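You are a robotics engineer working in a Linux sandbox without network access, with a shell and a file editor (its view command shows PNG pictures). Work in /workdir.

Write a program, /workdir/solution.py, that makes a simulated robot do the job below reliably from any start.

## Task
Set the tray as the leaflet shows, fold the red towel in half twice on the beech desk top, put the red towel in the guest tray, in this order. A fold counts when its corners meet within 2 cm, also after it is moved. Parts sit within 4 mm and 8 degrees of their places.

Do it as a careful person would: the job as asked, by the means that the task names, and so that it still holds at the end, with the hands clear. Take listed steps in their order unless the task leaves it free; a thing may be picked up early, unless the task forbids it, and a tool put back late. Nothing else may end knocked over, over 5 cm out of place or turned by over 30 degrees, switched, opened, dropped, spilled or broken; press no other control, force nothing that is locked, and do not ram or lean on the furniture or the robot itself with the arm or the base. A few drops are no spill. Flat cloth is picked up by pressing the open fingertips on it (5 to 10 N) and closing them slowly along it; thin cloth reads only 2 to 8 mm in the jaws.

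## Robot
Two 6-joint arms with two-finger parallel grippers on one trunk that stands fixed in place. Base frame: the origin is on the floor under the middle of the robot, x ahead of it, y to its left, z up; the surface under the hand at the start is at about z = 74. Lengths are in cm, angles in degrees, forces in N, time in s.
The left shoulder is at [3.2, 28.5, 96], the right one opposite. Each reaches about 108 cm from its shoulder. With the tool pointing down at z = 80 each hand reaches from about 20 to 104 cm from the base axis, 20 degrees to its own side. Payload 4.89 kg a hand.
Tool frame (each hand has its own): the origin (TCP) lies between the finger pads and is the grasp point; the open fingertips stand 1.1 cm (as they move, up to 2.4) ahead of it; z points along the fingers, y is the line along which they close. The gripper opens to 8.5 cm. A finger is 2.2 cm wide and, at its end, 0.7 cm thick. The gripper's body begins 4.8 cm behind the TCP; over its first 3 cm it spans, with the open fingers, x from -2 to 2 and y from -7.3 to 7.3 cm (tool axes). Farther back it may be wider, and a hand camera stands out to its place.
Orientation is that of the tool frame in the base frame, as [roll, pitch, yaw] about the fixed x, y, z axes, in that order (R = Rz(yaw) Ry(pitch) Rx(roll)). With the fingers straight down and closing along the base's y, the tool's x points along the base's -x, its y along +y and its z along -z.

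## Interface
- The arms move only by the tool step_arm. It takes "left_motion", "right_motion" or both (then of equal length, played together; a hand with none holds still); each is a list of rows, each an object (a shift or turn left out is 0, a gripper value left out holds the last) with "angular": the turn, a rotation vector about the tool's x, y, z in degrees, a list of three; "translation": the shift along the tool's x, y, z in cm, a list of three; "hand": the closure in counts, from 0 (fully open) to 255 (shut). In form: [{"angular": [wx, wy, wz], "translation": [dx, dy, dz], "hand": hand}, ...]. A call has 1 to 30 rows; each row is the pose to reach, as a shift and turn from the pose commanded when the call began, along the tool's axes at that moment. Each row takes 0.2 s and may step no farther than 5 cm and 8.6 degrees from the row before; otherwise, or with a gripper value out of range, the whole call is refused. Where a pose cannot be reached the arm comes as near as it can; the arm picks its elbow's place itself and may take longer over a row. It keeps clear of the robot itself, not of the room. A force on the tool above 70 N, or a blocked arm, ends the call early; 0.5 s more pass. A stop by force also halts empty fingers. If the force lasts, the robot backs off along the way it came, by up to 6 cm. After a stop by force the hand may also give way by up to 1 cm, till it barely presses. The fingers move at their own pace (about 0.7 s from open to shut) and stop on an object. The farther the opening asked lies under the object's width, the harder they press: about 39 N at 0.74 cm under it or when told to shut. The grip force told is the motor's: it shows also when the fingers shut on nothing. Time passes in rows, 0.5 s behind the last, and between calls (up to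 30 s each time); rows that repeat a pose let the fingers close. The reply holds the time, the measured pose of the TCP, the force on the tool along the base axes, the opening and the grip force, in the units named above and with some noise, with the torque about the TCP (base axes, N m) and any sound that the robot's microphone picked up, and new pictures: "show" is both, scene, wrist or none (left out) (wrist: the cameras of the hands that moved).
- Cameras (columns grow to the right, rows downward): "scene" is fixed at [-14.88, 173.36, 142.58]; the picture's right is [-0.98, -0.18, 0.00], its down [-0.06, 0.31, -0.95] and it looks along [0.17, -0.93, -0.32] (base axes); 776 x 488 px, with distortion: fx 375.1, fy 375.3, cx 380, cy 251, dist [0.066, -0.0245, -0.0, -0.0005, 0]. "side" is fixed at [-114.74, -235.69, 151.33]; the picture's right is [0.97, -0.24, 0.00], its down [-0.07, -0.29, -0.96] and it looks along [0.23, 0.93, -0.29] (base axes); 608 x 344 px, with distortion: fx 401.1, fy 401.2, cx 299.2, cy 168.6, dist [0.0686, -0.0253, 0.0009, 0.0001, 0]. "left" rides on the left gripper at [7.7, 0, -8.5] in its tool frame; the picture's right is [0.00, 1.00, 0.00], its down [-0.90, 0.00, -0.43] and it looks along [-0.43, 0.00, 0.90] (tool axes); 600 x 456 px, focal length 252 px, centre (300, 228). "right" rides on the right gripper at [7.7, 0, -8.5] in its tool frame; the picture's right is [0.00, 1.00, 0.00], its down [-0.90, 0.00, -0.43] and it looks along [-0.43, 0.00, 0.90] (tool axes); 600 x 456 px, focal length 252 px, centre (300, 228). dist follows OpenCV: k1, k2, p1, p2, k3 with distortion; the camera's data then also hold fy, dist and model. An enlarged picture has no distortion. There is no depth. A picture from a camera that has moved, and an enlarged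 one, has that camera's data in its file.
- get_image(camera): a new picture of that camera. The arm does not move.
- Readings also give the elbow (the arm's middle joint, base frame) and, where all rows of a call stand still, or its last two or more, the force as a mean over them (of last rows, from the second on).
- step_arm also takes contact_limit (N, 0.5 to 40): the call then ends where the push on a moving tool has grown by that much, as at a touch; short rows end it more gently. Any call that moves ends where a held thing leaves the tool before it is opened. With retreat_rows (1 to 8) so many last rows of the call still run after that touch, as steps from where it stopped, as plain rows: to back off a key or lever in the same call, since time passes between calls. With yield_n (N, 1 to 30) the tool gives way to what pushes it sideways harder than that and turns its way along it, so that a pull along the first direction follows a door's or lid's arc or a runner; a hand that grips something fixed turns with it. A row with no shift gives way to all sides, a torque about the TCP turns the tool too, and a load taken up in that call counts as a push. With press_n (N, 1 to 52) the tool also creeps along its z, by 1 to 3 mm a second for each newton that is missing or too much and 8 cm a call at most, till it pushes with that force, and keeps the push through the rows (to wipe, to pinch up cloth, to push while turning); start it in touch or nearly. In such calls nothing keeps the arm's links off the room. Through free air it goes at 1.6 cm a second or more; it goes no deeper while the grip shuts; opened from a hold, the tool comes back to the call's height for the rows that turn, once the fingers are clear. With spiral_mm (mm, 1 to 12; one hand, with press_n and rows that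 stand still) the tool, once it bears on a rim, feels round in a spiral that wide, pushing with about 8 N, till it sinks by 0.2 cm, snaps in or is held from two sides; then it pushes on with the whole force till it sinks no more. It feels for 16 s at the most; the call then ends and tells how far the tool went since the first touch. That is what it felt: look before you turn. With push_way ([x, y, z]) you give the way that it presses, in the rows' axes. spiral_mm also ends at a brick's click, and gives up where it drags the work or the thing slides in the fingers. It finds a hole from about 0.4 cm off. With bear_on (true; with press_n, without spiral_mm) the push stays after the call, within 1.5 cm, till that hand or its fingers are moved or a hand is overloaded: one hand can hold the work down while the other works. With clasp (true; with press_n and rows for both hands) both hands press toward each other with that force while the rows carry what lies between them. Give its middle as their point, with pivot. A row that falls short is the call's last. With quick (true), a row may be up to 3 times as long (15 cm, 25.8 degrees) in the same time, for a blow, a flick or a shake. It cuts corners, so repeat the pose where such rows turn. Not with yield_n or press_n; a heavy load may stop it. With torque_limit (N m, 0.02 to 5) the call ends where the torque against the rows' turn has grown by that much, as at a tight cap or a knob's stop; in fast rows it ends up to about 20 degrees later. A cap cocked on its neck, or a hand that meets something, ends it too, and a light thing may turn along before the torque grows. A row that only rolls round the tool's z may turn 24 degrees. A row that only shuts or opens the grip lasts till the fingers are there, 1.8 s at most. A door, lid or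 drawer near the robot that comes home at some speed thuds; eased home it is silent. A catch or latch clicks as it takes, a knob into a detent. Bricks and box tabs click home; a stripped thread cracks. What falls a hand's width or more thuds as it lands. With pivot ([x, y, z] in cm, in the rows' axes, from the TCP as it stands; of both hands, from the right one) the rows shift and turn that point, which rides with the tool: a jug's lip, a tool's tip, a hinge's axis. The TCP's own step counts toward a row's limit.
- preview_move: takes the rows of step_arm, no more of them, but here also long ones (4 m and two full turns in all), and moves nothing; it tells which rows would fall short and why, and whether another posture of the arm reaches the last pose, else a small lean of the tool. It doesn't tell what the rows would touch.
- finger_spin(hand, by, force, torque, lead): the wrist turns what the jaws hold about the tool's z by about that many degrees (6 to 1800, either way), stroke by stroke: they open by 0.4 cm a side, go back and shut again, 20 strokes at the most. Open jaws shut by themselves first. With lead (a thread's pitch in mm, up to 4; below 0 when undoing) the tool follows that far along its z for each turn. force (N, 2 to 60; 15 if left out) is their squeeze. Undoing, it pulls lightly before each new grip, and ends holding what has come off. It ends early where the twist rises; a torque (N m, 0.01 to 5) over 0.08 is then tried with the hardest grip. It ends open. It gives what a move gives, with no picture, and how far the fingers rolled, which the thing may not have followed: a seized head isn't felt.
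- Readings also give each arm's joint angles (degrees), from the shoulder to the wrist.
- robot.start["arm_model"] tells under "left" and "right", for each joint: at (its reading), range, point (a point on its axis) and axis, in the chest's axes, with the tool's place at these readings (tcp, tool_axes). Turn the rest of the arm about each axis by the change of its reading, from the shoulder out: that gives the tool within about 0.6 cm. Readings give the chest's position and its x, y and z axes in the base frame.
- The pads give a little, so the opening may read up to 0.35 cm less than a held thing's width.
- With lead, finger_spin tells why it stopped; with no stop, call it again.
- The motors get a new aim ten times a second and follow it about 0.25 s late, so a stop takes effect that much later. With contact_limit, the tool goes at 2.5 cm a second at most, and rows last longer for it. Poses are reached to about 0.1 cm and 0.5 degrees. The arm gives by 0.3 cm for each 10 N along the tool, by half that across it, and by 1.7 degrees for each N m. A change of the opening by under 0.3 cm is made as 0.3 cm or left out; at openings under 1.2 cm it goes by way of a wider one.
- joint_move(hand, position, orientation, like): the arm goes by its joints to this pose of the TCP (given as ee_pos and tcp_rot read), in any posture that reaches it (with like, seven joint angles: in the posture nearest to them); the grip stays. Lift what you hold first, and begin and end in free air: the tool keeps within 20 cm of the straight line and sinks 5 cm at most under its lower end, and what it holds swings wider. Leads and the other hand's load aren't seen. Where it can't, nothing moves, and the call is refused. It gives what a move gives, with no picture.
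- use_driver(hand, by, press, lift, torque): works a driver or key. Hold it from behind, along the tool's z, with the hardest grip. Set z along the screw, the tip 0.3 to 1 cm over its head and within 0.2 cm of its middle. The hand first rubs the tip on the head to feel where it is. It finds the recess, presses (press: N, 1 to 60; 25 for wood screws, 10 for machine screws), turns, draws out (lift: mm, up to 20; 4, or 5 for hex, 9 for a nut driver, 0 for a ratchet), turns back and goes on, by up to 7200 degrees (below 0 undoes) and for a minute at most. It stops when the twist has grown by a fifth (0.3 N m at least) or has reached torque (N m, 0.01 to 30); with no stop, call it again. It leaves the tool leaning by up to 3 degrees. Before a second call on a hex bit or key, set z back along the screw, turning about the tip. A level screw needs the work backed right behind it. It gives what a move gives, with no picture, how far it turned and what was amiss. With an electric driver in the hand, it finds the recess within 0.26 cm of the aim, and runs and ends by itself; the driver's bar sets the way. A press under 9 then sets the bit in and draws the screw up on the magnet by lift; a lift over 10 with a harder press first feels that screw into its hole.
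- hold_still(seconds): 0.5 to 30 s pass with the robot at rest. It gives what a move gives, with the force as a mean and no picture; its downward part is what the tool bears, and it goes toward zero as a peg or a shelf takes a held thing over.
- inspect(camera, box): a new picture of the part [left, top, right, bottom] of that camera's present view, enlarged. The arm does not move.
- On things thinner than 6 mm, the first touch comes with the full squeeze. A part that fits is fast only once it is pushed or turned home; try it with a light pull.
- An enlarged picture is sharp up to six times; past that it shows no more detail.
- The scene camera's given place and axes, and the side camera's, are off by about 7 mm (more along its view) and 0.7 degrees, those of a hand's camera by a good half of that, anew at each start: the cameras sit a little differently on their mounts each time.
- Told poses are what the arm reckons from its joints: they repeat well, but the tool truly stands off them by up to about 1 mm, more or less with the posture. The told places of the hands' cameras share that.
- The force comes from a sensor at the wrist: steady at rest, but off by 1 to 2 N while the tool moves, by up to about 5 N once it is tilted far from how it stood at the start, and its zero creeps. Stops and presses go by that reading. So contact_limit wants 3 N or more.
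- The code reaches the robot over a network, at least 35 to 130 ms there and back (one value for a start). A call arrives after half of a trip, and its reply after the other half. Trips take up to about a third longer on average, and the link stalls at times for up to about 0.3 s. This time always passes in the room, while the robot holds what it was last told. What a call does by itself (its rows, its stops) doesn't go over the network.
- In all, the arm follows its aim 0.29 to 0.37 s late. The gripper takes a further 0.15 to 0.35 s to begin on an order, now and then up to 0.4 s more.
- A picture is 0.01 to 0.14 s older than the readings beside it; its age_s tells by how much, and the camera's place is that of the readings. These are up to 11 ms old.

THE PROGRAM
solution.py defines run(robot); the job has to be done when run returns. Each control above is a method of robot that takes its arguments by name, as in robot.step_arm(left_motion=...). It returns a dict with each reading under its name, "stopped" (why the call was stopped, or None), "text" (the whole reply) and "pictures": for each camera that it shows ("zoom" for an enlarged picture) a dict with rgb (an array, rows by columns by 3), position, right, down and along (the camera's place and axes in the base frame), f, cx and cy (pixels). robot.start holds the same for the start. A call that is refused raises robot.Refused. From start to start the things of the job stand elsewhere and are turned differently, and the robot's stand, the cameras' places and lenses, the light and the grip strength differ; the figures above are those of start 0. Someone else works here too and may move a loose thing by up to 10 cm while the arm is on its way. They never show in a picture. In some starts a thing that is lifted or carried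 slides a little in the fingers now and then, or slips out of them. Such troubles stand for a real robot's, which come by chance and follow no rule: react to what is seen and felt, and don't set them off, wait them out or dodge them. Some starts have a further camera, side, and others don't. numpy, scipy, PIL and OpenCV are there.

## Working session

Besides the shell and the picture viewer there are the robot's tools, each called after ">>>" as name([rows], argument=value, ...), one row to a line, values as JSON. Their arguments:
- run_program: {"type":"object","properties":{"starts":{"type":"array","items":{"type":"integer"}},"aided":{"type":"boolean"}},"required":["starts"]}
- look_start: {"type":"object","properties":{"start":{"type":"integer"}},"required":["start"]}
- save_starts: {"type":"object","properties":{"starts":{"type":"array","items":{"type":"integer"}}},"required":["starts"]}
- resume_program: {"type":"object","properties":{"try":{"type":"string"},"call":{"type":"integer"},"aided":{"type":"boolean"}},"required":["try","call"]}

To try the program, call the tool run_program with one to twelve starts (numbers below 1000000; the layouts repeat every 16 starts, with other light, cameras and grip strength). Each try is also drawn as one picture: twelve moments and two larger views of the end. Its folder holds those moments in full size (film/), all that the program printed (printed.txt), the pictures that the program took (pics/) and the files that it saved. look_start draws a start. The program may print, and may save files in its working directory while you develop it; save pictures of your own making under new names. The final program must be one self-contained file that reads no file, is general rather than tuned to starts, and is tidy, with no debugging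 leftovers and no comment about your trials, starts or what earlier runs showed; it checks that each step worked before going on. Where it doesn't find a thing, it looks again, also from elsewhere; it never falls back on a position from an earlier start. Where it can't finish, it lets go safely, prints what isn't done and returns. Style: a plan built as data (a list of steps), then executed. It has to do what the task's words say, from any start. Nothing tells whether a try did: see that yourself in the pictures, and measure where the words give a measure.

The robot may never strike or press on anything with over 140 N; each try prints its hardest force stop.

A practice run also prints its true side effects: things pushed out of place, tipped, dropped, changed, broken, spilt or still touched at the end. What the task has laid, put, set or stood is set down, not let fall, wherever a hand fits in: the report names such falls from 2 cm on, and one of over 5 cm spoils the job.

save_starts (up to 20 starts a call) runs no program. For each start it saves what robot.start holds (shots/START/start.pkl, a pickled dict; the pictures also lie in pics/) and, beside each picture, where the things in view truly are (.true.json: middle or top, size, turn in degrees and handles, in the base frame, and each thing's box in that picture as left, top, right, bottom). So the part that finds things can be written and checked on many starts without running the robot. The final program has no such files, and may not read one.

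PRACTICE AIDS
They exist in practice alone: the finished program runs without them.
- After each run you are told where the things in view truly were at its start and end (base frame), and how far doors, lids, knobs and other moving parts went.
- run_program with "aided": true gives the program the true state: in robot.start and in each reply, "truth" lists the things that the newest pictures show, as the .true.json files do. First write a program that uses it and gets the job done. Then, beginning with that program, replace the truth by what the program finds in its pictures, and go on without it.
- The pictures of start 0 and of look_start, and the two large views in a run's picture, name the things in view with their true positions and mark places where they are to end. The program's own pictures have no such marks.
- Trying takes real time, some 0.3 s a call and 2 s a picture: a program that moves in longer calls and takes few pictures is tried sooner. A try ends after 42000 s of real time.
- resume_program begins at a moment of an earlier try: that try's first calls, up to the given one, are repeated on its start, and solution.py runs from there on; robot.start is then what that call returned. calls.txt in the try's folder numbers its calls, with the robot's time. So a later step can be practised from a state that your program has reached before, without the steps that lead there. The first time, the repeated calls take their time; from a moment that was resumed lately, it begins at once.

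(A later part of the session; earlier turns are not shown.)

```bash
cd /workdir && cat src/b_motion.py src/d_bench.py src/f_cloth.py
```

```text
# ---------------------------------------------------------------- geometry

def unit(vector):
    return np.asarray(vector, float) / max(np.linalg.norm(vector), 1e-9)


def heading(angle):
    return np.array([np.cos(np.radians(angle)), np.sin(np.radians(angle))])


def bearing(vector):
    return float(np.degrees(np.arctan2(vector[1], vector[0])))


def wrap(angle, period=360.0):
    return (angle + period / 2) % period - period / 2


def across(vector):
    return np.array([-vector[1], vector[0]])


def gap(a, b):
    return float(np.linalg.norm(np.asarray(a)[:2] - np.asarray(b)[:2]))


def turned(xy, about, angle):
    offset = xy - about
    return about + offset[0] * heading(angle) + offset[1] * heading(angle + 90.0)


def pose_at(xy, z, yaw=0.0, lean=(0.0, 0.0)):
    return np.array([xy[0], xy[1], z, yaw, lean[0], lean[1]], float)


def shifted(pose, xy=(0.0, 0.0), z=0.0):
    return pose + np.array([xy[0], xy[1], z, 0.0, 0.0, 0.0])


def swing(lean):
    return Rotation.from_rotvec([lean[1], -lean[0], 0.0], degrees=True).as_matrix()


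def axes_of(pose):
    return swing(pose[4:]) @ Rotation.from_euler("z", pose[3], degrees=True).as_matrix() @ TOOL_DOWN


def pose_of(point, axes, near_yaw):
    lean = unit(axes[:2, 2]) * np.degrees(np.arccos(np.clip(-axes[2, 2], -1.0, 1.0)))
    yaw = bearing((swing(lean).T @ axes @ TOOL_DOWN)[:, 0])
    return pose_at(point, point[2], near_yaw + wrap(yaw - near_yaw), lean)


def tip_length(opening):
    """How far the fingertips stand ahead of the TCP at this opening."""
    return float(np.interp(opening, [0.0, 2.0, 4.5, 5.8, 7.0, 8.5], [2.45, 2.42, 2.2, 1.98, 1.68, 1.1]))


def tip_pose(xy, z, opening, yaw=0.0, lean=(0.0, 0.0)):
    """The pose that puts the point between the fingertips at this place."""
    pose = pose_at(xy, z, yaw, lean)
    pose[:3] -= tip_length(opening) * axes_of(pose)[:, 2]
    return pose


# ---------------------------------------------------------------- the arms

class Arms:
    """Moves the hands along paths of poses and keeps the newest readings."""

    STILL = {"translation": [0.0, 0.0, 0.0], "angular": [0.0, 0.0, 0.0]}
    GIVE = 0.055  # how far the told pose lies under the measured one for each newton of push

    def __init__(self, robot):
        self.robot = robot
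        self.reply = robot.start
        self.halt = None
        self.aim = dict.fromkeys(HANDS, np.zeros(6))
        self.aim = {hand: self.measured(hand) for hand in HANDS}
        self.links = {hand: self._links(hand) for hand in HANDS}

    def _links(self, hand):
        model = self.robot.start["arm_model"][hand]
        point, axis = np.array(model["point"]), np.array(model["axis"])
        tcp, along = np.array(model["tcp"]), np.array(model["tool_axes"])[2]
        hinge = unit(axis[1])
        wrist = (tcp - point[5]) @ along
        centre = tcp - wrist * along

        def span(a, b):
            return np.linalg.norm(np.cross(a - b, hinge))

        return {"shoulder": point[0] + self.robot.start["chest position"], "wrist": wrist,
                "aside": (centre - point[0]) @ hinge, "offset": span(centre, point[4]),
                "length": span(point[3], point[1]) + span(point[4], point[3])}

    def spare_reach(self, hand, pose):
        """How much longer the arm could stretch at this pose."""
        link, along = self.links[hand], axes_of(pose)[:, 2]
        centre = pose[:3] - link["wrist"] * along - link["shoulder"]
        turn = bearing(centre) - np.degrees(np.arcsin(link["aside"] / np.linalg.norm(centre[:2])))
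        hinge = np.append(across(heading(turn)), 0.0)
        elbow_end = centre - link["offset"] * unit(np.cross(along, hinge))
        return link["length"] - np.linalg.norm(np.cross(elbow_end, hinge))

    def reaching(self, hand, xy, z, yaw, opening=0.0, lean=(0.0, 0.0)):
        """The pose with the fingertips' lowest edge at this place, leaning outward no more than the reach asks for.

        Where it can, it leans so that both fingertips stay level.
        """
        outward = unit(np.asarray(xy)[:2] - self.links[hand]["shoulder"][:2])
        if opening and abs(outward @ heading(yaw)) > 0.6:
            outward = heading(yaw) * np.sign(outward @ heading(yaw))
        for angle in np.arange(0.0, 50.0, 2.0):
            pose = tip_pose(xy, z, opening, yaw, np.asarray(lean) + angle * outward)
            if self.spare_reach(hand, pose) > 2.0:
                break
        return shifted(pose, z=FINGER_WIDTH / 2 * abs(axes_of(pose)[2, 0]))

    def measured(self, hand):
        axes = Rotation.from_euler("xyz", self.reply[hand + "_tcp_rot"], degrees=True).as_matrix()
        return pose_of(self.reply[hand + "_ee_pos"], axes, self.aim[hand][3])

    def pose(self, hand):
        """The pose that the hand was last told to hold."""
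        return self.aim[hand].copy()

    def force(self, hand):
        return np.array(self.reply[hand + "_force"], float)

    def opening(self, hand):
        return float(self.reply[hand + "_opening"])

    def holds_part(self, hand):
        """Whether the jaws press on something thicker than cloth."""
        return self.reply[hand + "_grasp_force"] > 6.0 and self.opening(hand) > 1.6

    def _step(self, rows, **options):
        self.reply = self.robot.step_arm(**{hand + "_motion": r for hand, r in rows.items()}, **options)
        errors = {hand: self.measured(hand) - self.aim[hand] for hand in rows}
        short = "press_n" not in options and any(np.linalg.norm(error[:3]) > 1.0 for error in errors.values())
        self.halt = self.reply["stopped"] or ("it fell short" if short else None)
        for hand, error in errors.items():
            self.aim[hand] = self.aim[hand] + (1.0 if self.halt or "press_n" in options else 0.25) * error
            if "press_n" in options:
                self.aim[hand][2] -= self.GIVE * max(self.force(hand)[2], 0.0)
        return bool(self.halt)

    @staticmethod
    def _counts(opening):
        return int(np.clip(round(255 * (1 - opening / OPEN)), 0, 255))

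    def move(self, paths, step=4.5, opening=None, **options):
        """Play equally long lists of poses together.  Returns True if the move was stopped."""
        paths = {hand: np.vstack([self.pose(hand), path]) for hand, path in paths.items()}
        legs = np.array([np.diff(path, axis=0) for path in paths.values()])
        shift = np.linalg.norm(legs[..., :3], axis=2) / step
        turn = np.hypot(legs[..., 3], np.linalg.norm(legs[..., 4:], axis=2)) / 7.5
        clock = np.append(0.0, np.cumsum(np.maximum(shift, turn).max(axis=0) + 1e-6))
        ticks = np.linspace(0.0, clock[-1], int(np.ceil(clock[-1])) + 1)[1:]
        if "contact_limit" not in options:
            ticks = np.append(ticks[:-1], clock[-1] - np.array([0.25 * ticks[0], 0.0]))
        for part in np.array_split(ticks, int(np.ceil(len(ticks) / 30))):
            rows = {}
            for hand, path in paths.items():
                poses = np.array([np.interp(part, clock, column) for column in path.T]).T
                rows[hand] = [self._row(self.aim[hand], pose, opening) for pose in poses]
                self.aim[hand] = poses[-1]
            if self._step(rows, **options):
                return True
        return False

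    def _row(self, start, pose, opening):
        axes = axes_of(start)
        turn = Rotation.from_matrix(axes.T @ axes_of(pose)).as_rotvec(degrees=True)
        row = {"translation": (axes.T @ (pose - start)[:3]).tolist(), "angular": turn.tolist()}
        return row if opening is None else dict(row, hand=self._counts(opening))

    def grip(self, hands, *openings, **options):
        """Take the jaws through these openings with the hands at rest."""
        rows = [dict(self.STILL, hand=self._counts(opening)) for opening in openings]
        return self._step({hand: rows for hand in hands}, **options)

    def grip_moving(self, ends, start, end, **options):
        """Change the opening slowly while the hands go to these poses."""
        rows, shares = {}, np.linspace(0.0, 1.0, int(abs(start - end) / 0.45) + 2)[1:]
        for hand, last in ends.items():
            first, self.aim[hand] = self.aim[hand], last
            rows[hand] = [self._row(first, first + share * (last - first), start + share * (end - start)) for share in shares]
        return self._step(rows, **options)

    def rest(self, hands, rows=2, **options):
        return self._step({hand: [self.STILL] * rows for hand in hands}, **options)


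# ---------------------------------------------------------------- the work place

class Bench:
    """The robot at the desk, with all that it has found out about the place."""

    def __init__(self, robot):
        self.robot = robot
        self.arms = Arms(robot)
        self.cameras = {hand: Camera() for hand in HANDS}
        self.desk = DESK_GUESS
        self.places = {}
        self.seated = []
        self.wood = None
        self.front = None
        self.cloth = None
        self.pinched = None  # where the corner lies by which the towel was last drawn out
        self.stripe = 0.0  # how far beyond the towel's middle a stripe runs
        self.turns = 0  # how often the spread towel has been turned over
        self.folded = False  # whether a fold has been laid in it

    def shown(self, hand):
        """The picture that came with the last move."""
        return View(self.arms.reply["pictures"][hand], self.cameras[hand], self.arms.opening(hand))

    def look(self, hand):
        picture = self.robot.get_image(camera=hand)["pictures"][hand]
        return View(picture, self.cameras[hand], self.arms.opening(hand))

    def go(self, hand, *poses, **options):
        if self.arms.move({hand: list(poses)}, **options):
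            raise Trouble(f"the {hand} hand was stopped: {self.arms.halt}")

    def go_both(self, paths, **options):
        if self.arms.move(paths, **options):
            raise Trouble(f"the hands were stopped: {self.arms.halt}")

    def raised(self, hand, height):
        pose = self.arms.pose(hand)
        pose[2] = max(pose[2], self.desk + height)
        return self.within_reach(hand, pose)

    def within_reach(self, hand, pose, spare=1.5):
        """The pose, drawn in toward the shoulder as far as the arm needs."""
        inward = unit(self.arms.links[hand]["shoulder"][:2] - pose[:2])
        while self.arms.spare_reach(hand, pose) < spare:
            pose = shifted(pose, 0.5 * inward)
        return pose

    def view_from(self, hand, xy, height, yaw=0.0):
        pose = self.within_reach(hand, pose_at(xy, self.desk + height, yaw))
        self.go(hand, self.raised(hand, min(height, 16.0)), pose, opening=OPEN, show="wrist")
        return self.shown(hand)

    def overview(self):
        """Both hands look down on the whole desk."""
        paths = {hand: [self.raised(hand, 16.0), pose_at((77.0, 23.0 * SIDE[hand]), self.desk + 42.0)] for hand in HANDS}
        self.go_both(paths, opening=OPEN, show="wrist")
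        views = [self.shown(hand) for hand in HANDS]
        for view in views:
            view.learn_tint(self.desk)
        self.wood = bare_wood(views, self.desk)
        return views

    def parked(self, hand):
        return pose_at((62.0, 42.0 * SIDE[hand]), self.desk + 28.0)

    def rings(self):
        """The point between the tray's two rings."""
        return np.mean([self.places[ring][:2] for ring in RINGS], axis=0)

    def bare_spot(self, near, but=None):
        """A place near this one with bare desk top all round it, and no part (but one) between it and the front edge."""
        room = np.minimum(ndimage.distance_transform_edt(np.pad(self.wood, 1))[1:-1, 1:-1] * CELL, 8.0)
        for shape, place in self.places.items():
            if shape is not but:
                room = np.minimum(room, np.linalg.norm(np.minimum(GRID - place[:2], (0.0, np.inf)), axis=-1) - 3.0)
        room -= 0.15 * np.linalg.norm(GRID - near, axis=-1)
        return GRID[np.unravel_index(np.argmax(room), room.shape)]


def bare_wood(views, desk):
    """The cells of the work area where some view shows bare desk top."""
    grid = plane(WORK_X, WORK_Y, desk)
    wood = np.zeros(grid.shape[:2], bool)
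    for view in views:
        wood |= view.sees(grid) & (sample(view.colour("wood"), view.project(grid)) > 0.5)
    return ndimage.binary_opening(wood, iterations=3)


def front_edge(views, desk):
    """The x at which the desk top begins."""
    wood = bare_wood(views, desk)[:, np.abs(WORK_Y) < 20.0]
    return float(np.median(WORK_X[np.argmax(wood, axis=0)])) + 2 * CELL


def find_things(views, desk):
    found = {}
    for shapes, foot in (((CUP, LID), desk), ((STRAINER, POT), desk), (RINGS, desk + TRAY_FLOOR)):
        found.update(spot_all(shapes, views, foot, taken=[place for place, _ in found.values()]))
    return {shape: place for shape, (place, score) in found.items() if score > 0.3}


def feel_desk(bench):
    """Touch a bare spot of the desk with the open fingertips."""
    arms, xy = bench.arms, bench.bare_spot((70.0, -12.0))
    bench.go("right", *(tip_pose(xy, bench.desk + height, OPEN) for height in (10.0, 2.0)))
    if arms.move({"right": [tip_pose(xy, bench.desk - 2.0, OPEN)]}, step=0.25, contact_limit=4.0):
        arms.rest(["right"])
        give = 0.03 * max(arms.reply["right_force"][2], 0.0)
        bench.desk = arms.measured("right")[2] - tip_length(OPEN) + 0.3 * give
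    bench.go("right", bench.raised("right", 14.0))


def survey(bench):
    """Find the parts and the rings from several sides, and calibrate the hand cameras on them."""
    views = bench.overview()
    for xy in ((70.0, -38.0), (80.0, -8.0), (62.0, -20.0), None):
        bench.places = find_things(views, bench.desk)
        missing = [shape.name for shape in PARTS + RINGS if shape not in bench.places]
        if not missing:
            break
        if xy is None:
            raise Trouble("not found: " + ", ".join(missing))
        views.append(bench.view_from("right", xy, 34.0))
    feel_desk(bench)
    parts, rings = (np.mean([bench.places[shape][:2] for shape in group], axis=0) for group in (PARTS, RINGS))
    views += [bench.view_from("right", parts, height, yaw) for height, yaw in ((19.0, 70.0), (21.0, -70.0))]
    ring_view = bench.view_from("right", rings + (-4.0, 2.0), 16.0, -10.0)
    bench.go("right", bench.parked("right"))
    views += [bench.view_from("left", parts + (-3.0, 7.0), height, yaw) for height, yaw in ((19.0, -90.0), (21.0, 40.0))]
    bench.go("left", bench.parked("left"))
    bench.places.update(find_things(views, bench.desk))
    for ring, (place, score) in spot_all(RINGS, [ring_view], bench.desk + TRAY_FLOOR).items():
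        if score > 0.3:
            bench.places[ring] = place
    calibrate(views + [ring_view], bench.places)
    bench.front = front_edge(views[:2], bench.desk)


# ---------------------------------------------------------------- seeing the towel

TOWEL_LONG, TOWEL_SHORT = 39.3, 27.5
CHECK = 4.42  # from one stripe of the towel to the next
AHEAD, LEFT = np.array([1.0, 0.0]), np.array([0.0, 1.0])
CORNERS = np.array([[-1.0, 1.0], [-1.0, -1.0], [1.0, -1.0], [1.0, 1.0]])  # the near ones first


def disc(radius):
    ticks = np.arange(-round(radius / CELL), round(radius / CELL) + 1) * CELL
    return np.hypot(*np.meshgrid(ticks, ticks)) <= radius + 0.05


def within(xy, radius):
    return np.linalg.norm(GRID - xy[:2], axis=-1) < radius


@dataclass
class Corner:
    """A point of the silhouette that juts out, the way into the cloth from it, and its angle."""

    tip: np.ndarray
    inward: np.ndarray
    angle: float


@dataclass
class Box:
    """The rectangle that the silhouette fills best."""

    centre: np.ndarray
    axes: np.ndarray  # the directions of its sides: away from the robot, and to the left
    size: np.ndarray

    @property
    def skew(self):
        return bearing(self.axes[0])

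    def corner(self, signs, inset=0.0):
        return self.centre + (np.asarray(signs) * (self.size / 2 - inset)) @ self.axes


class Cloth:
    """The towel's silhouette and check pattern on the work area, as one view shows them."""

    def __init__(self, bench, view, height=0.3):
        grid = plane(WORK_X, WORK_Y, bench.desk + height)
        pixels, rings = view.project(grid), bench.rings()
        crockery = (GRID[..., 0] > rings[0] - 4.5) & (GRID[..., 1] < rings[1] + 11.0)
        self.view, self.seen = view, view.sees(grid)
        red = ndimage.binary_opening(self.seen & ~crockery & (sample(view.colour("towel"), pixels) > 0.5), disc(0.4))
        bright = sample(view.tone[..., 0], pixels)
        pale = (sample(view.colour("pale"), pixels) > 0.5) & (bright > np.sum(bright[red]) / max(red.sum(), 1) - 0.5)
        cloth = red | pale & self.seen & ndimage.binary_dilation(red, disc(1.0)) & (GRID[..., 0] > bench.front)
        patches, _ = ndimage.label(ndimage.binary_fill_holes(ndimage.binary_closing(cloth, disc(0.75))))
        self.mask = patches == 1 + np.argmax(np.bincount(patches.ravel(), minlength=2)[1:])
        self.points = GRID[self.mask]
        self.share = len(self.points) * CELL ** 2 / (TOWEL_LONG * TOWEL_SHORT)
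        self.pattern = sample(view.chroma()[..., 0], pixels)

    def is_whole(self):
        return self.share > 0.08 and self.seen[ndimage.binary_dilation(self.mask, iterations=2)].all()

    def corner_at(self, tip, radius=5.0):
        near = self.mask & within(tip, radius)
        return Corner(tip, unit(GRID[near].mean(axis=0) - tip), 360.0 * near.sum() / disc(radius).sum())

    def corners(self, radius=3.5):
        kernel = disc(radius).astype(np.float32)
        cover = cv2.filter2D(self.mask.astype(np.float32), -1, kernel / kernel.sum())
        cover[~self.mask] = 1.0
        tips = (cover == ndimage.minimum_filter(cover, size=int(6.0 / CELL))) & (cover < 0.42)
        return [self.corner_at(tip) for tip in GRID[tips]]

    def weave(self, xy, radius):
        """The direction of the uppermost stripes around a point, up to a quarter turn, and how evenly they run (0 to 1)."""
        slope = ndimage.sobel(self.pattern, 0) + 1j * ndimage.sobel(self.pattern, 1)
        slope = slope[ndimage.binary_erosion(self.mask, iterations=2) & within(xy, radius)]
        power = np.abs(slope) ** 2 + 1e-6
        mean = np.sum(slope ** 4 / power) / (power.sum() + 1e-6)
        return np.angle(mean, deg=True) / 4, abs(mean)

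    def span(self, along, aside, low, high):
        """Where the cloth begins and ends along a direction, over a band of places across it."""
        position, offset = self.points @ along, self.points @ aside
        lines = [position[np.abs(offset - middle) < 0.3] for middle in np.arange(low, high, 0.25)]
        ends = [(line.min(), line.max()) for line in lines if len(line)]
        if not ends:
            raise Trouble("the towel is out of shape")
        return np.median(ends, axis=0)

    @cached_property
    def box(self):
        angle, _ = self.weave(self.points.mean(axis=0), 25.0)
        axes = np.array([heading(angle), heading(angle + 90.0)])
        spans = np.array([self.span(along, aside, *np.percentile(self.points @ aside, (10, 90)))
                          for along, aside in (axes, axes[::-1])])
        return Box(spans.mean(axis=1) @ axes, axes, spans[:, 1] - spans[:, 0])

    def beside(self, axis, side, low=1.0, high=4.0):
        """Where the cloth begins and ends along one axis of its box, in a band inside one of the box's edges."""
        along, aside = self.box.axes[axis], side * self.box.axes[1 - axis]
        edge = self.box.centre @ aside + self.box.size[1 - axis] / 2
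        return self.span(along, aside, edge - high, edge - low)

    def near_corners(self):
        """The left and the right end of the edge that is nearest to the robot."""
        tips = [self.points[np.argmax(self.points @ (-1.0, SIDE[hand]))] for hand in HANDS]
        away, corners = -across(unit(tips[0] - tips[1])), []
        for hand, tip in zip(HANDS, tips):
            outward = SIDE[hand] * across(away)
            near = self.span(away, outward, tip @ outward - 3.0, tip @ outward - 0.5)[0]
            corners.append(near * away + self.span(outward, away, near + 0.5, near + 3.0)[1] * outward)
        return corners

    def box_corner(self, signs):
        """A corner of the spread towel as it ought to lie, judged from the edges beside it."""
        edges = np.array([self.beside(axis, signs[1 - axis], 3.5, 7.0)[int(signs[axis] > 0)] for axis in (0, 1)])
        return Corner(edges @ self.box.axes, -unit(signs @ self.box.axes), 90.0)

    def beyond(self, corner):
        """How far the silhouette reaches out beyond such a corner."""
        return np.max((corner.tip - self.points) @ corner.inward)

    def stripe_near(self, position, along, region):
        """Where the stripe nearest to this position along a direction runs, judged from a region of the cloth."""
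        region = region & ndimage.binary_erosion(self.mask & self.seen, iterations=2)
        if region.sum() * CELL ** 2 < 10.0:
            raise Trouble("the towel's stripes are not to be seen")
        phase = 2 * np.pi * (GRID[region] @ along - position) / CHECK
        waves = np.column_stack([wave(order * phase) for order in (1, 2, 0) for wave in (np.cos, np.sin)])
        return position + CHECK * bearing(-np.linalg.lstsq(waves, self.pattern[region], rcond=None)[0]) / 360.0

    def stripes_along(self, start, end):
        """How plainly unbroken stripes run beside this line, as they do beside an edge that lies uppermost."""
        along = unit(end - start)
        inward = across(along) * np.sign((self.points.mean(axis=0) - start) @ across(along))
        way, depth = (GRID - start) @ along, (GRID - start) @ inward
        band = ndimage.binary_erosion(self.mask, iterations=2) & (way > 2.0) & (way < gap(start, end) - 9.0) & (np.abs(depth - 3.5) < 3.5)
        if band.sum() * CELL ** 2 < 60.0:
            return 0.0
        values = (self.pattern[band] - self.pattern[band].mean()) / self.pattern[band].std()
        return max(abs(np.mean(values * np.exp(2j * np.pi * (depth + slope * way)[band] / period)))
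                   for period in np.arange(3.6, 4.9, 0.2) for slope in np.linspace(-0.08, 0.08, 9))

    def neatness(self, corner):
        return self.weave(corner.tip + 3.5 * corner.inward, 3.5)[1]

    def free_edge(self):
        """The left and the right corner of a long edge that lies uppermost across the desk, or None."""
        choices = []
        for first, second in itertools.permutations(self.corners(), 2):
            length = gap(first.tip, second.tip)
            if 32.0 < length < 42.0 and abs(first.tip[1] - second.tip[1]) > 0.6 * length and self.neatness(first) > 0.38:
                stripes = self.stripes_along(first.tip, second.tip)
                score = stripes + 0.5 * (self.neatness(first) + self.neatness(second)) - 0.015 * abs(length - TOWEL_LONG)
                score += 0.15 * (self.share > 0.75 and first.tip[0] > self.box.centre[0])
                if stripes > 0.27:
                    choices.append((score - 0.004 * max(second.angle - 100.0, 0.0), first, second))
        if choices:
            return sorted(max(choices, key=lambda choice: choice[0])[1:], key=lambda corner: -corner.tip[1])
```

```bash
cd /workdir && cat src/c_vision.py
```

```text
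# ---------------------------------------------------------------- pictures

CELL = 0.25
WORK_X = np.arange(50.0, 112.0, CELL)
WORK_Y = np.arange(-66.0, 66.0, CELL)


def plane(xs, ys, z):
    """A level grid of points: its rows run along x, its columns along y."""
    x, y = np.meshgrid(xs, ys, indexing="ij")
    return np.stack([x, y, np.full_like(x, z)], axis=-1)


GRID = plane(WORK_X, WORK_Y, 0.0)[..., :2]


def sample(image, pixels):
    pixels = np.asarray(pixels, np.float32)
    return cv2.remap(image, pixels[..., 0], pixels[..., 1], cv2.INTER_LINEAR, borderMode=cv2.BORDER_REPLICATE)


def ramp(value, low, high):
    return np.clip((value - low) / (high - low), 0.0, 1.0)


class Camera:
    """What is known of a hand camera: its error on the mount, and the desk's tint as it sees it."""

    def __init__(self):
        self.mount = np.zeros(6)
        self.tint = None


class View:
    """One picture of a hand camera."""

    def __init__(self, picture, camera, opening):
        self.camera, self.opening = camera, opening
        self.told_eye = np.array(picture["position"], float)
        told = np.array([picture["right"], picture["down"], picture["along"]], float).T
        self.told_axes = Rotation.from_matrix(told).as_matrix()
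        self.focal = float(picture["f"])
        self.centre = np.array([picture["cx"], picture["cy"]], float) - 0.5
        self.tone = np.log(cv2.GaussianBlur(picture["rgb"].astype(np.float32), (0, 0), 0.8) + 6.0)
        self.size = np.array(self.tone.shape[1::-1])

    @property
    def eye(self):
        return self.told_eye + self.told_axes @ self.camera.mount[:3]

    @property
    def axes(self):
        return self.told_axes @ Rotation.from_rotvec(self.camera.mount[3:], degrees=True).as_matrix()

    def project(self, points):
        local = (points - self.eye) @ self.axes
        return self.centre + self.focal * local[..., :2] / np.maximum(local[..., 2:], 0.1)

    def sees(self, points):
        """Whether these points lie in the picture and clear of the hand's own fingers."""
        pixels, slit = self.project(points), self.opening / 2
        aside, down = np.moveaxis((pixels - self.centre) / self.focal, -1, 0)
        depth = np.minimum((points - self.eye) @ self.axes[:, 2], 15.0)
        between = (np.abs(aside) * depth < slit - 0.15) & (down < 0.62)
        beside = (np.abs(aside) > 0.15 * slit + 0.1) & (down < 0.3)
        inside = np.all((pixels > 1) & (pixels < self.size - 2), axis=-1) & (depth > 1.0)
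        return inside & ((down < 0.1) | between | beside)

    def chroma(self):
        return np.stack([self.tone[..., 0] - self.tone[..., 1], self.tone[..., 2] - self.tone[..., 1]], axis=-1)

    def learn_tint(self, desk):
        grid = plane(np.arange(62.0, 92.0), np.arange(-25.0, 45.0), desk)
        self.camera.tint = np.median(sample(self.chroma(), self.project(grid))[self.sees(grid)], axis=0)

    def colour(self, name):
        """How much each pixel looks like a material, from 0 to 1, whatever the shadows."""
        red, blue = np.moveaxis(self.chroma() - self.camera.tint, -1, 0)
        if name == "clay":
            return ramp(red, 0.08, 0.22)
        if name == "grey":
            return ramp(blue - red, 0.15, 0.42)
        if name == "light grey":
            return self.colour("grey") * ramp(self.tone[..., 1] - np.percentile(self.tone[..., 1], 75), -1.1, -0.6)
        if name == "gold":
            return ramp(-blue, -0.2, 0.4)
        if name == "wood":
            return (1 - ramp(np.abs(blue - red), 0.15, 0.25)) * (1 - ramp(red + 0.65 * blue, 0.08, 0.16))
        pale = ramp(blue + 0.25 * red, 0.06, 0.16)
        return pale if name == "pale" else pale * ramp(red + 0.65 * blue, 0.05, 0.15)


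# ---------------------------------------------------------------- round things

@dataclass(frozen=True)
class Round:
    """A turned shape.  Heights count from its foot."""

    name: str
    colour: str
    face: tuple          # inner radius, outer radius and height of its face as seen from above
    edges: tuple         # radius and height of each sharp circle
    height: float
    profile: tuple = ()  # radius and height of the circles that make its silhouette
    width: float = 0.0   # where the jaws take it
    tips: float = 0.0    # height of the fingertips there
    belt: float = 0.0    # height at which the jaws take it, at its full width, once it has tipped over
    rests: tuple = ()    # the tilts at which it can then lie


CUP = Round("clay cup", "clay", (0.0, 2.9, 7.2), ((2.89, 7.2), (2.5, 7.14)), 7.2,
            ((2.0, 0.0), (2.8, 1.95), (2.89, 7.2)), 5.8, 4.0, 4.0, (89.0, 180.0))
STRAINER = Round("tea strainer", "grey", (0.0, 2.9, 4.9), ((2.93, 4.8), (2.18, 4.7)), 4.9,
                 ((2.0, 0.05), (2.93, 4.1), (2.93, 4.8)), 5.8, 4.15, 4.4, (77.0, 180.0))
LID = Round("clay lid", "clay", (0.0, 2.9, 1.1), ((2.89, 1.13), (1.0, 2.84)), 3.0,
            ((2.87, 0.83), (2.89, 1.13)), 2.0, 1.45, 1.0, (138.0, 180.0))
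POT = Round("sugar pot", "grey", (0.0, 2.2, 3.8), ((1.93, 4.25),), 5.6,
            ((1.63, 0.0), (2.18, 1.35), (2.22, 3.0), (1.93, 4.25), (0.4, 5.57)), 4.4, 1.9, 2.4, (90.0,))
BIG_RING = Round("large ring", "gold", (2.17, 2.97, 0.75), ((2.97, 0.77), (2.17, 0.5)), 0.8)
SMALL_RING = Round("small ring", "gold", (1.75, 2.48, 0.75), ((2.48, 0.77), (1.75, 0.5)), 0.8)
PARTS = (CUP, STRAINER, LID, POT)
RINGS = (BIG_RING, SMALL_RING)
TRAY_FLOOR = 0.5
LEVEL = np.eye(5)[:2]


def spot(shape, views, foot, near=None, within=3.0, taken=()):
    """Where the shape's face stands out best from its surroundings, and how well (0 to 1)."""
    xs, ys = WORK_X, WORK_Y
    if near is not None:
        xs, ys = (c + np.arange(-within - 4.5, within + 4.6, CELL) for c in near[:2])
    inner, outer, height = shape.face
    radius = np.hypot(*np.mgrid[-17:18, -17:18]) * CELL
    face = (radius >= inner) & (radius <= outer - 0.1)
    around = (radius < inner - 0.3) | (radius > outer + 0.3) & (radius < outer + 1.1)
    grid = plane(xs, ys, foot + height)
    total, weight = np.zeros(grid.shape[:2]), np.zeros(grid.shape[:2])
    for view in views:
        seen = view.sees(grid).astype(np.float32)
        value = sample(view.colour(shape.colour), view.project(grid)) * seen
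        kernels = [(k / k.sum()).astype(np.float32) for k in (face, around)]
        shares = [cv2.filter2D(seen, -1, k, borderType=cv2.BORDER_CONSTANT) for k in kernels]
        means = [cv2.filter2D(value, -1, k) / np.maximum(s, 0.05) for k, s in zip(kernels, shares)]
        trust = ramp(shares[0], 0.5, 0.9) * ramp(shares[1], 0.2, 0.6)
        total += trust * (means[0] - means[1])
        weight += trust
    score = total / np.maximum(weight, max(1.0, 0.6 * len(views)))
    if near is not None:
        score[np.linalg.norm(grid[..., :2] - near[:2], axis=-1) > within] = -1.0
    for other in taken:
        score[np.linalg.norm(grid[..., :2] - other[:2], axis=-1) < 4.4] = -1.0
    best = np.unravel_index(np.argmax(score), score.shape)
    return np.append(grid[best][:2], foot), float(score[best])


def spot_all(shapes, views, foot, taken=()):
    """Find look-alike shapes together, each at a place of its own: {shape: (foot, score)}."""
    def in_order(order):
        found = {}
        for shape in order:
            found[shape] = spot(shape, views, foot, taken=[*taken, *(place for place, _ in found.values())])
        return found

    return max(map(in_order, itertools.permutations(shapes)), key=lambda f: sum(score for _, score in f.values()))


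def posed(points, state):
    """Points of a shape in the base frame.  Its state is its foot and its tilt, five numbers."""
    return state[:3] + points @ swing(state[3:]).T


def circles(radii_and_heights, count):
    angle = np.linspace(0.0, 2 * np.pi, count, endpoint=False)
    radial = np.stack([np.cos(angle), np.sin(angle), 0 * angle], axis=-1)
    return np.vstack([radius * radial + height * UP for radius, height in radii_and_heights])


def outline(shape, view, state):
    """Points of the shape that show as edges, with their pixels and the edges' normals there."""
    points = circles(shape.edges, 48)
    if shape.profile:
        skin = circles(shape.profile, 180)
        outermost = np.argmax(view.project(posed(skin, state)) @ circles([(1.0, 0.0)], 64)[:, :2].T, axis=0)
        points = np.vstack([points, skin[outermost]])
    pixels = view.project(posed(points, state))
    along = view.project(posed(points + 0.02 * np.cross(UP, points), state)) - pixels
    normals = np.stack([along[:, 1], -along[:, 0]], axis=-1)
    return points, pixels, normals / np.linalg.norm(normals, axis=1, keepdims=True)


def snap(shape, view, state, changes):
    """Among these changes of the state, the one that lays the outline best on the picture's edges."""
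    points, _, normals = outline(shape, view, state)
    placed = posed(points, state)
    seen = view.sees(placed)
    if seen.sum() < 8:
        return changes[0] * 0.0
    placed, normals = placed[seen], normals[seen]
    turns = np.radians(changes[:, [4, 3, 3]] * [1.0, -1.0, 0.0])
    pixels = view.project(placed + changes[:, None, :3] + np.cross(turns[:, None], placed - state[:3]))
    contrast = np.linalg.norm(sample(view.tone, pixels + normals) - sample(view.tone, pixels - normals), axis=-1)
    cost = 0.02 * np.linalg.norm(changes[:, :3], axis=1) + 0.002 * np.linalg.norm(changes[:, 3:], axis=1)
    return changes[np.argmax(np.sqrt(np.minimum(contrast, 0.6)).mean(axis=1) - cost)]


def trace(shape, view, state):
    """The picture's edges next to the outline (points on the shape, pixels, normals), and its size."""
    points, pixels, normals = outline(shape, view, state)
    reach = np.clip(0.16 * view.focal / np.linalg.norm(state[:3] + shape.height * UP - view.eye), 1.8, 4.0)
    steps = np.linspace(-reach, reach, 17)
    line = pixels[:, None] + steps[None, :, None] * normals[:, None]
    half = 0.7 * normals[:, None]
    contrast = np.linalg.norm(sample(view.tone, line + half) - sample(view.tone, line - half), axis=-1)
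    peak = contrast.argmax(axis=1)
    keep = view.sees(posed(points, state)) & (peak > 0) & (peak < len(steps) - 1) & (contrast.max(axis=1) > 0.04)
    return (points[keep], line[np.arange(len(peak)), peak][keep], normals[keep]), len(points)


def misfit(view, traced, state):
    points, pixels, normals = traced
    return np.sum((view.project(posed(points, state)) - pixels) * normals, axis=1)


def upright(foot):
    return np.append(foot, [0.0, 0.0])


def measure(shape, view, state, reach=0.8, ways=LEVEL):
    """Fit the shape to one picture: its new state, and the share of its outline that agrees.

    It is sought along the given ways of changing the state, and then fitted along these and level.
    """
    ticks = np.linspace(-reach, reach, 2 * int(round(reach / (0.05 * len(ways)))) + 1)
    start, free = state, np.vstack([LEVEL, ways[np.any(ways[:, 2:], axis=1)]])
    state = state + snap(shape, view, state, np.array(list(itertools.product(ticks, repeat=len(ways)))) @ ways)
    for _ in range(3):
        traced, count = trace(shape, view, state)
        if len(traced[0]) < 12:
            return start, 0.0

        def errors(values):
            changed = state + values @ free
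            return np.append(misfit(view, traced, changed), (changed - start)[2:] * [2.0, 0.2, 0.2])

        state = state + optimize.least_squares(errors, np.zeros(len(free)), loss="cauchy", f_scale=0.5).x @ free
    return state, np.sum(np.abs(misfit(view, traced, state)) < 0.9) / count


def skin(shape):
    return circles(shape.profile + shape.edges, 36)


def resting(shape, xy, floor, tilt):
    """The state of the shape as it rests with this tilt, the middle of its belt over this place."""
    turn = swing(tilt)
    lowest = np.min(skin(shape) @ turn[2]) if np.any(tilt) else 0.0
    return np.array([*(xy - shape.belt * turn[:2, 2]), floor - lowest, *tilt])


def plainness(shape, view, image, state, shifts):
    """For each level shift of the shape, how plainly its silhouette shows in the view's image of tone and colour."""
    hull = cv2.convexHull(view.project(posed(skin(shape), state)).astype(np.float32))[:, 0]
    hull = np.vstack([hull, hull[0]])
    lengths = np.append(0.0, np.cumsum(np.linalg.norm(np.diff(hull, axis=0), axis=1)))
    pixels = np.stack([np.interp(np.linspace(0.0, lengths[-1], 64, endpoint=False), lengths, column) for column in hull.T], axis=-1)
    along = np.roll(pixels, -1, axis=0) - np.roll(pixels, 1, axis=0)
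    outward = 2.0 * along[:, ::-1] * [1.0, -1.0] / np.linalg.norm(along, axis=1, keepdims=True)
    belt = posed(shape.belt * UP, state)
    pixels = pixels + (view.project(belt + np.pad(shifts, ((0, 0), (0, 1)))) - view.project(belt))[:, None]
    step = sample(image, pixels - outward) - sample(image, pixels + outward)
    return np.mean(np.sqrt(np.minimum(np.linalg.norm(step[..., :3], axis=-1), 0.6)) + step[..., 3], axis=1)


def how_it_lies(shape, views, guess):
    """The state of a part near this place, upright or tipped over, and how plainly the views show it so."""
    images = {view: np.dstack([view.tone, view.colour(shape.colour)]).astype(np.float32) for view in views}

    def best_near(xy, tilt, reach):
        shifts, state = plane(*[np.linspace(-reach, reach, 21)] * 2, 0.0)[..., :2].reshape(-1, 2), resting(shape, xy, guess[2], tilt)
        scores = np.mean([plainness(shape, view, image, state, shifts) for view, image in images.items()], axis=0)
        return scores.max(), xy + shifts[scores.argmax()], tilt

    tilts = [np.zeros(2)] + [tilt * heading(way) for tilt in shape.rests for way in range(0, 360 if tilt < 180.0 else 1, 10)]
    score, xy, tilt = max((best_near(*best_near(guess[:2], tilt, 3.0)[1:], 0.6) for tilt in tilts), key=lambda fit: fit[0])
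    return resting(shape, xy, guess[2], tilt), float(score)


def calibrate(views, places):
    """Adjust the cameras' mounts and the places of the shapes till all views agree."""
    cameras = list(dict.fromkeys(view.camera for view in views))
    shapes = list(places)
    for reach in (1.2, 0.3):
        sightings = []
        for view, shape in itertools.product(views, shapes):
            state, share = measure(shape, view, upright(places[shape]), reach)
            if share > 0.4:
                sightings.append((view, shape, trace(shape, view, state)[0]))
        start = np.array([places[shape][:2] for shape in shapes])

        def errors(values):
            mounts, shifts = values[:6 * len(cameras)].reshape(-1, 6), values[6 * len(cameras):].reshape(-1, 2)
            for camera, mount in zip(cameras, mounts):
                camera.mount = mount.copy()
            for shape, xy in zip(shapes, start + shifts):
                places[shape] = np.append(xy, places[shape][2])
            fits = [misfit(view, traced, upright(places[shape])) for view, shape, traced in sightings]
            return np.concatenate(fits + [(mounts * [3.0, 3.0, 1.2, 3.0, 3.0, 3.0]).ravel(), 0.1 * shifts.ravel()])

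        values = np.concatenate([camera.mount for camera in cameras] + [0.0 * start.ravel()])
        errors(optimize.least_squares(errors, values, loss="soft_l1", f_scale=0.7).x)
```

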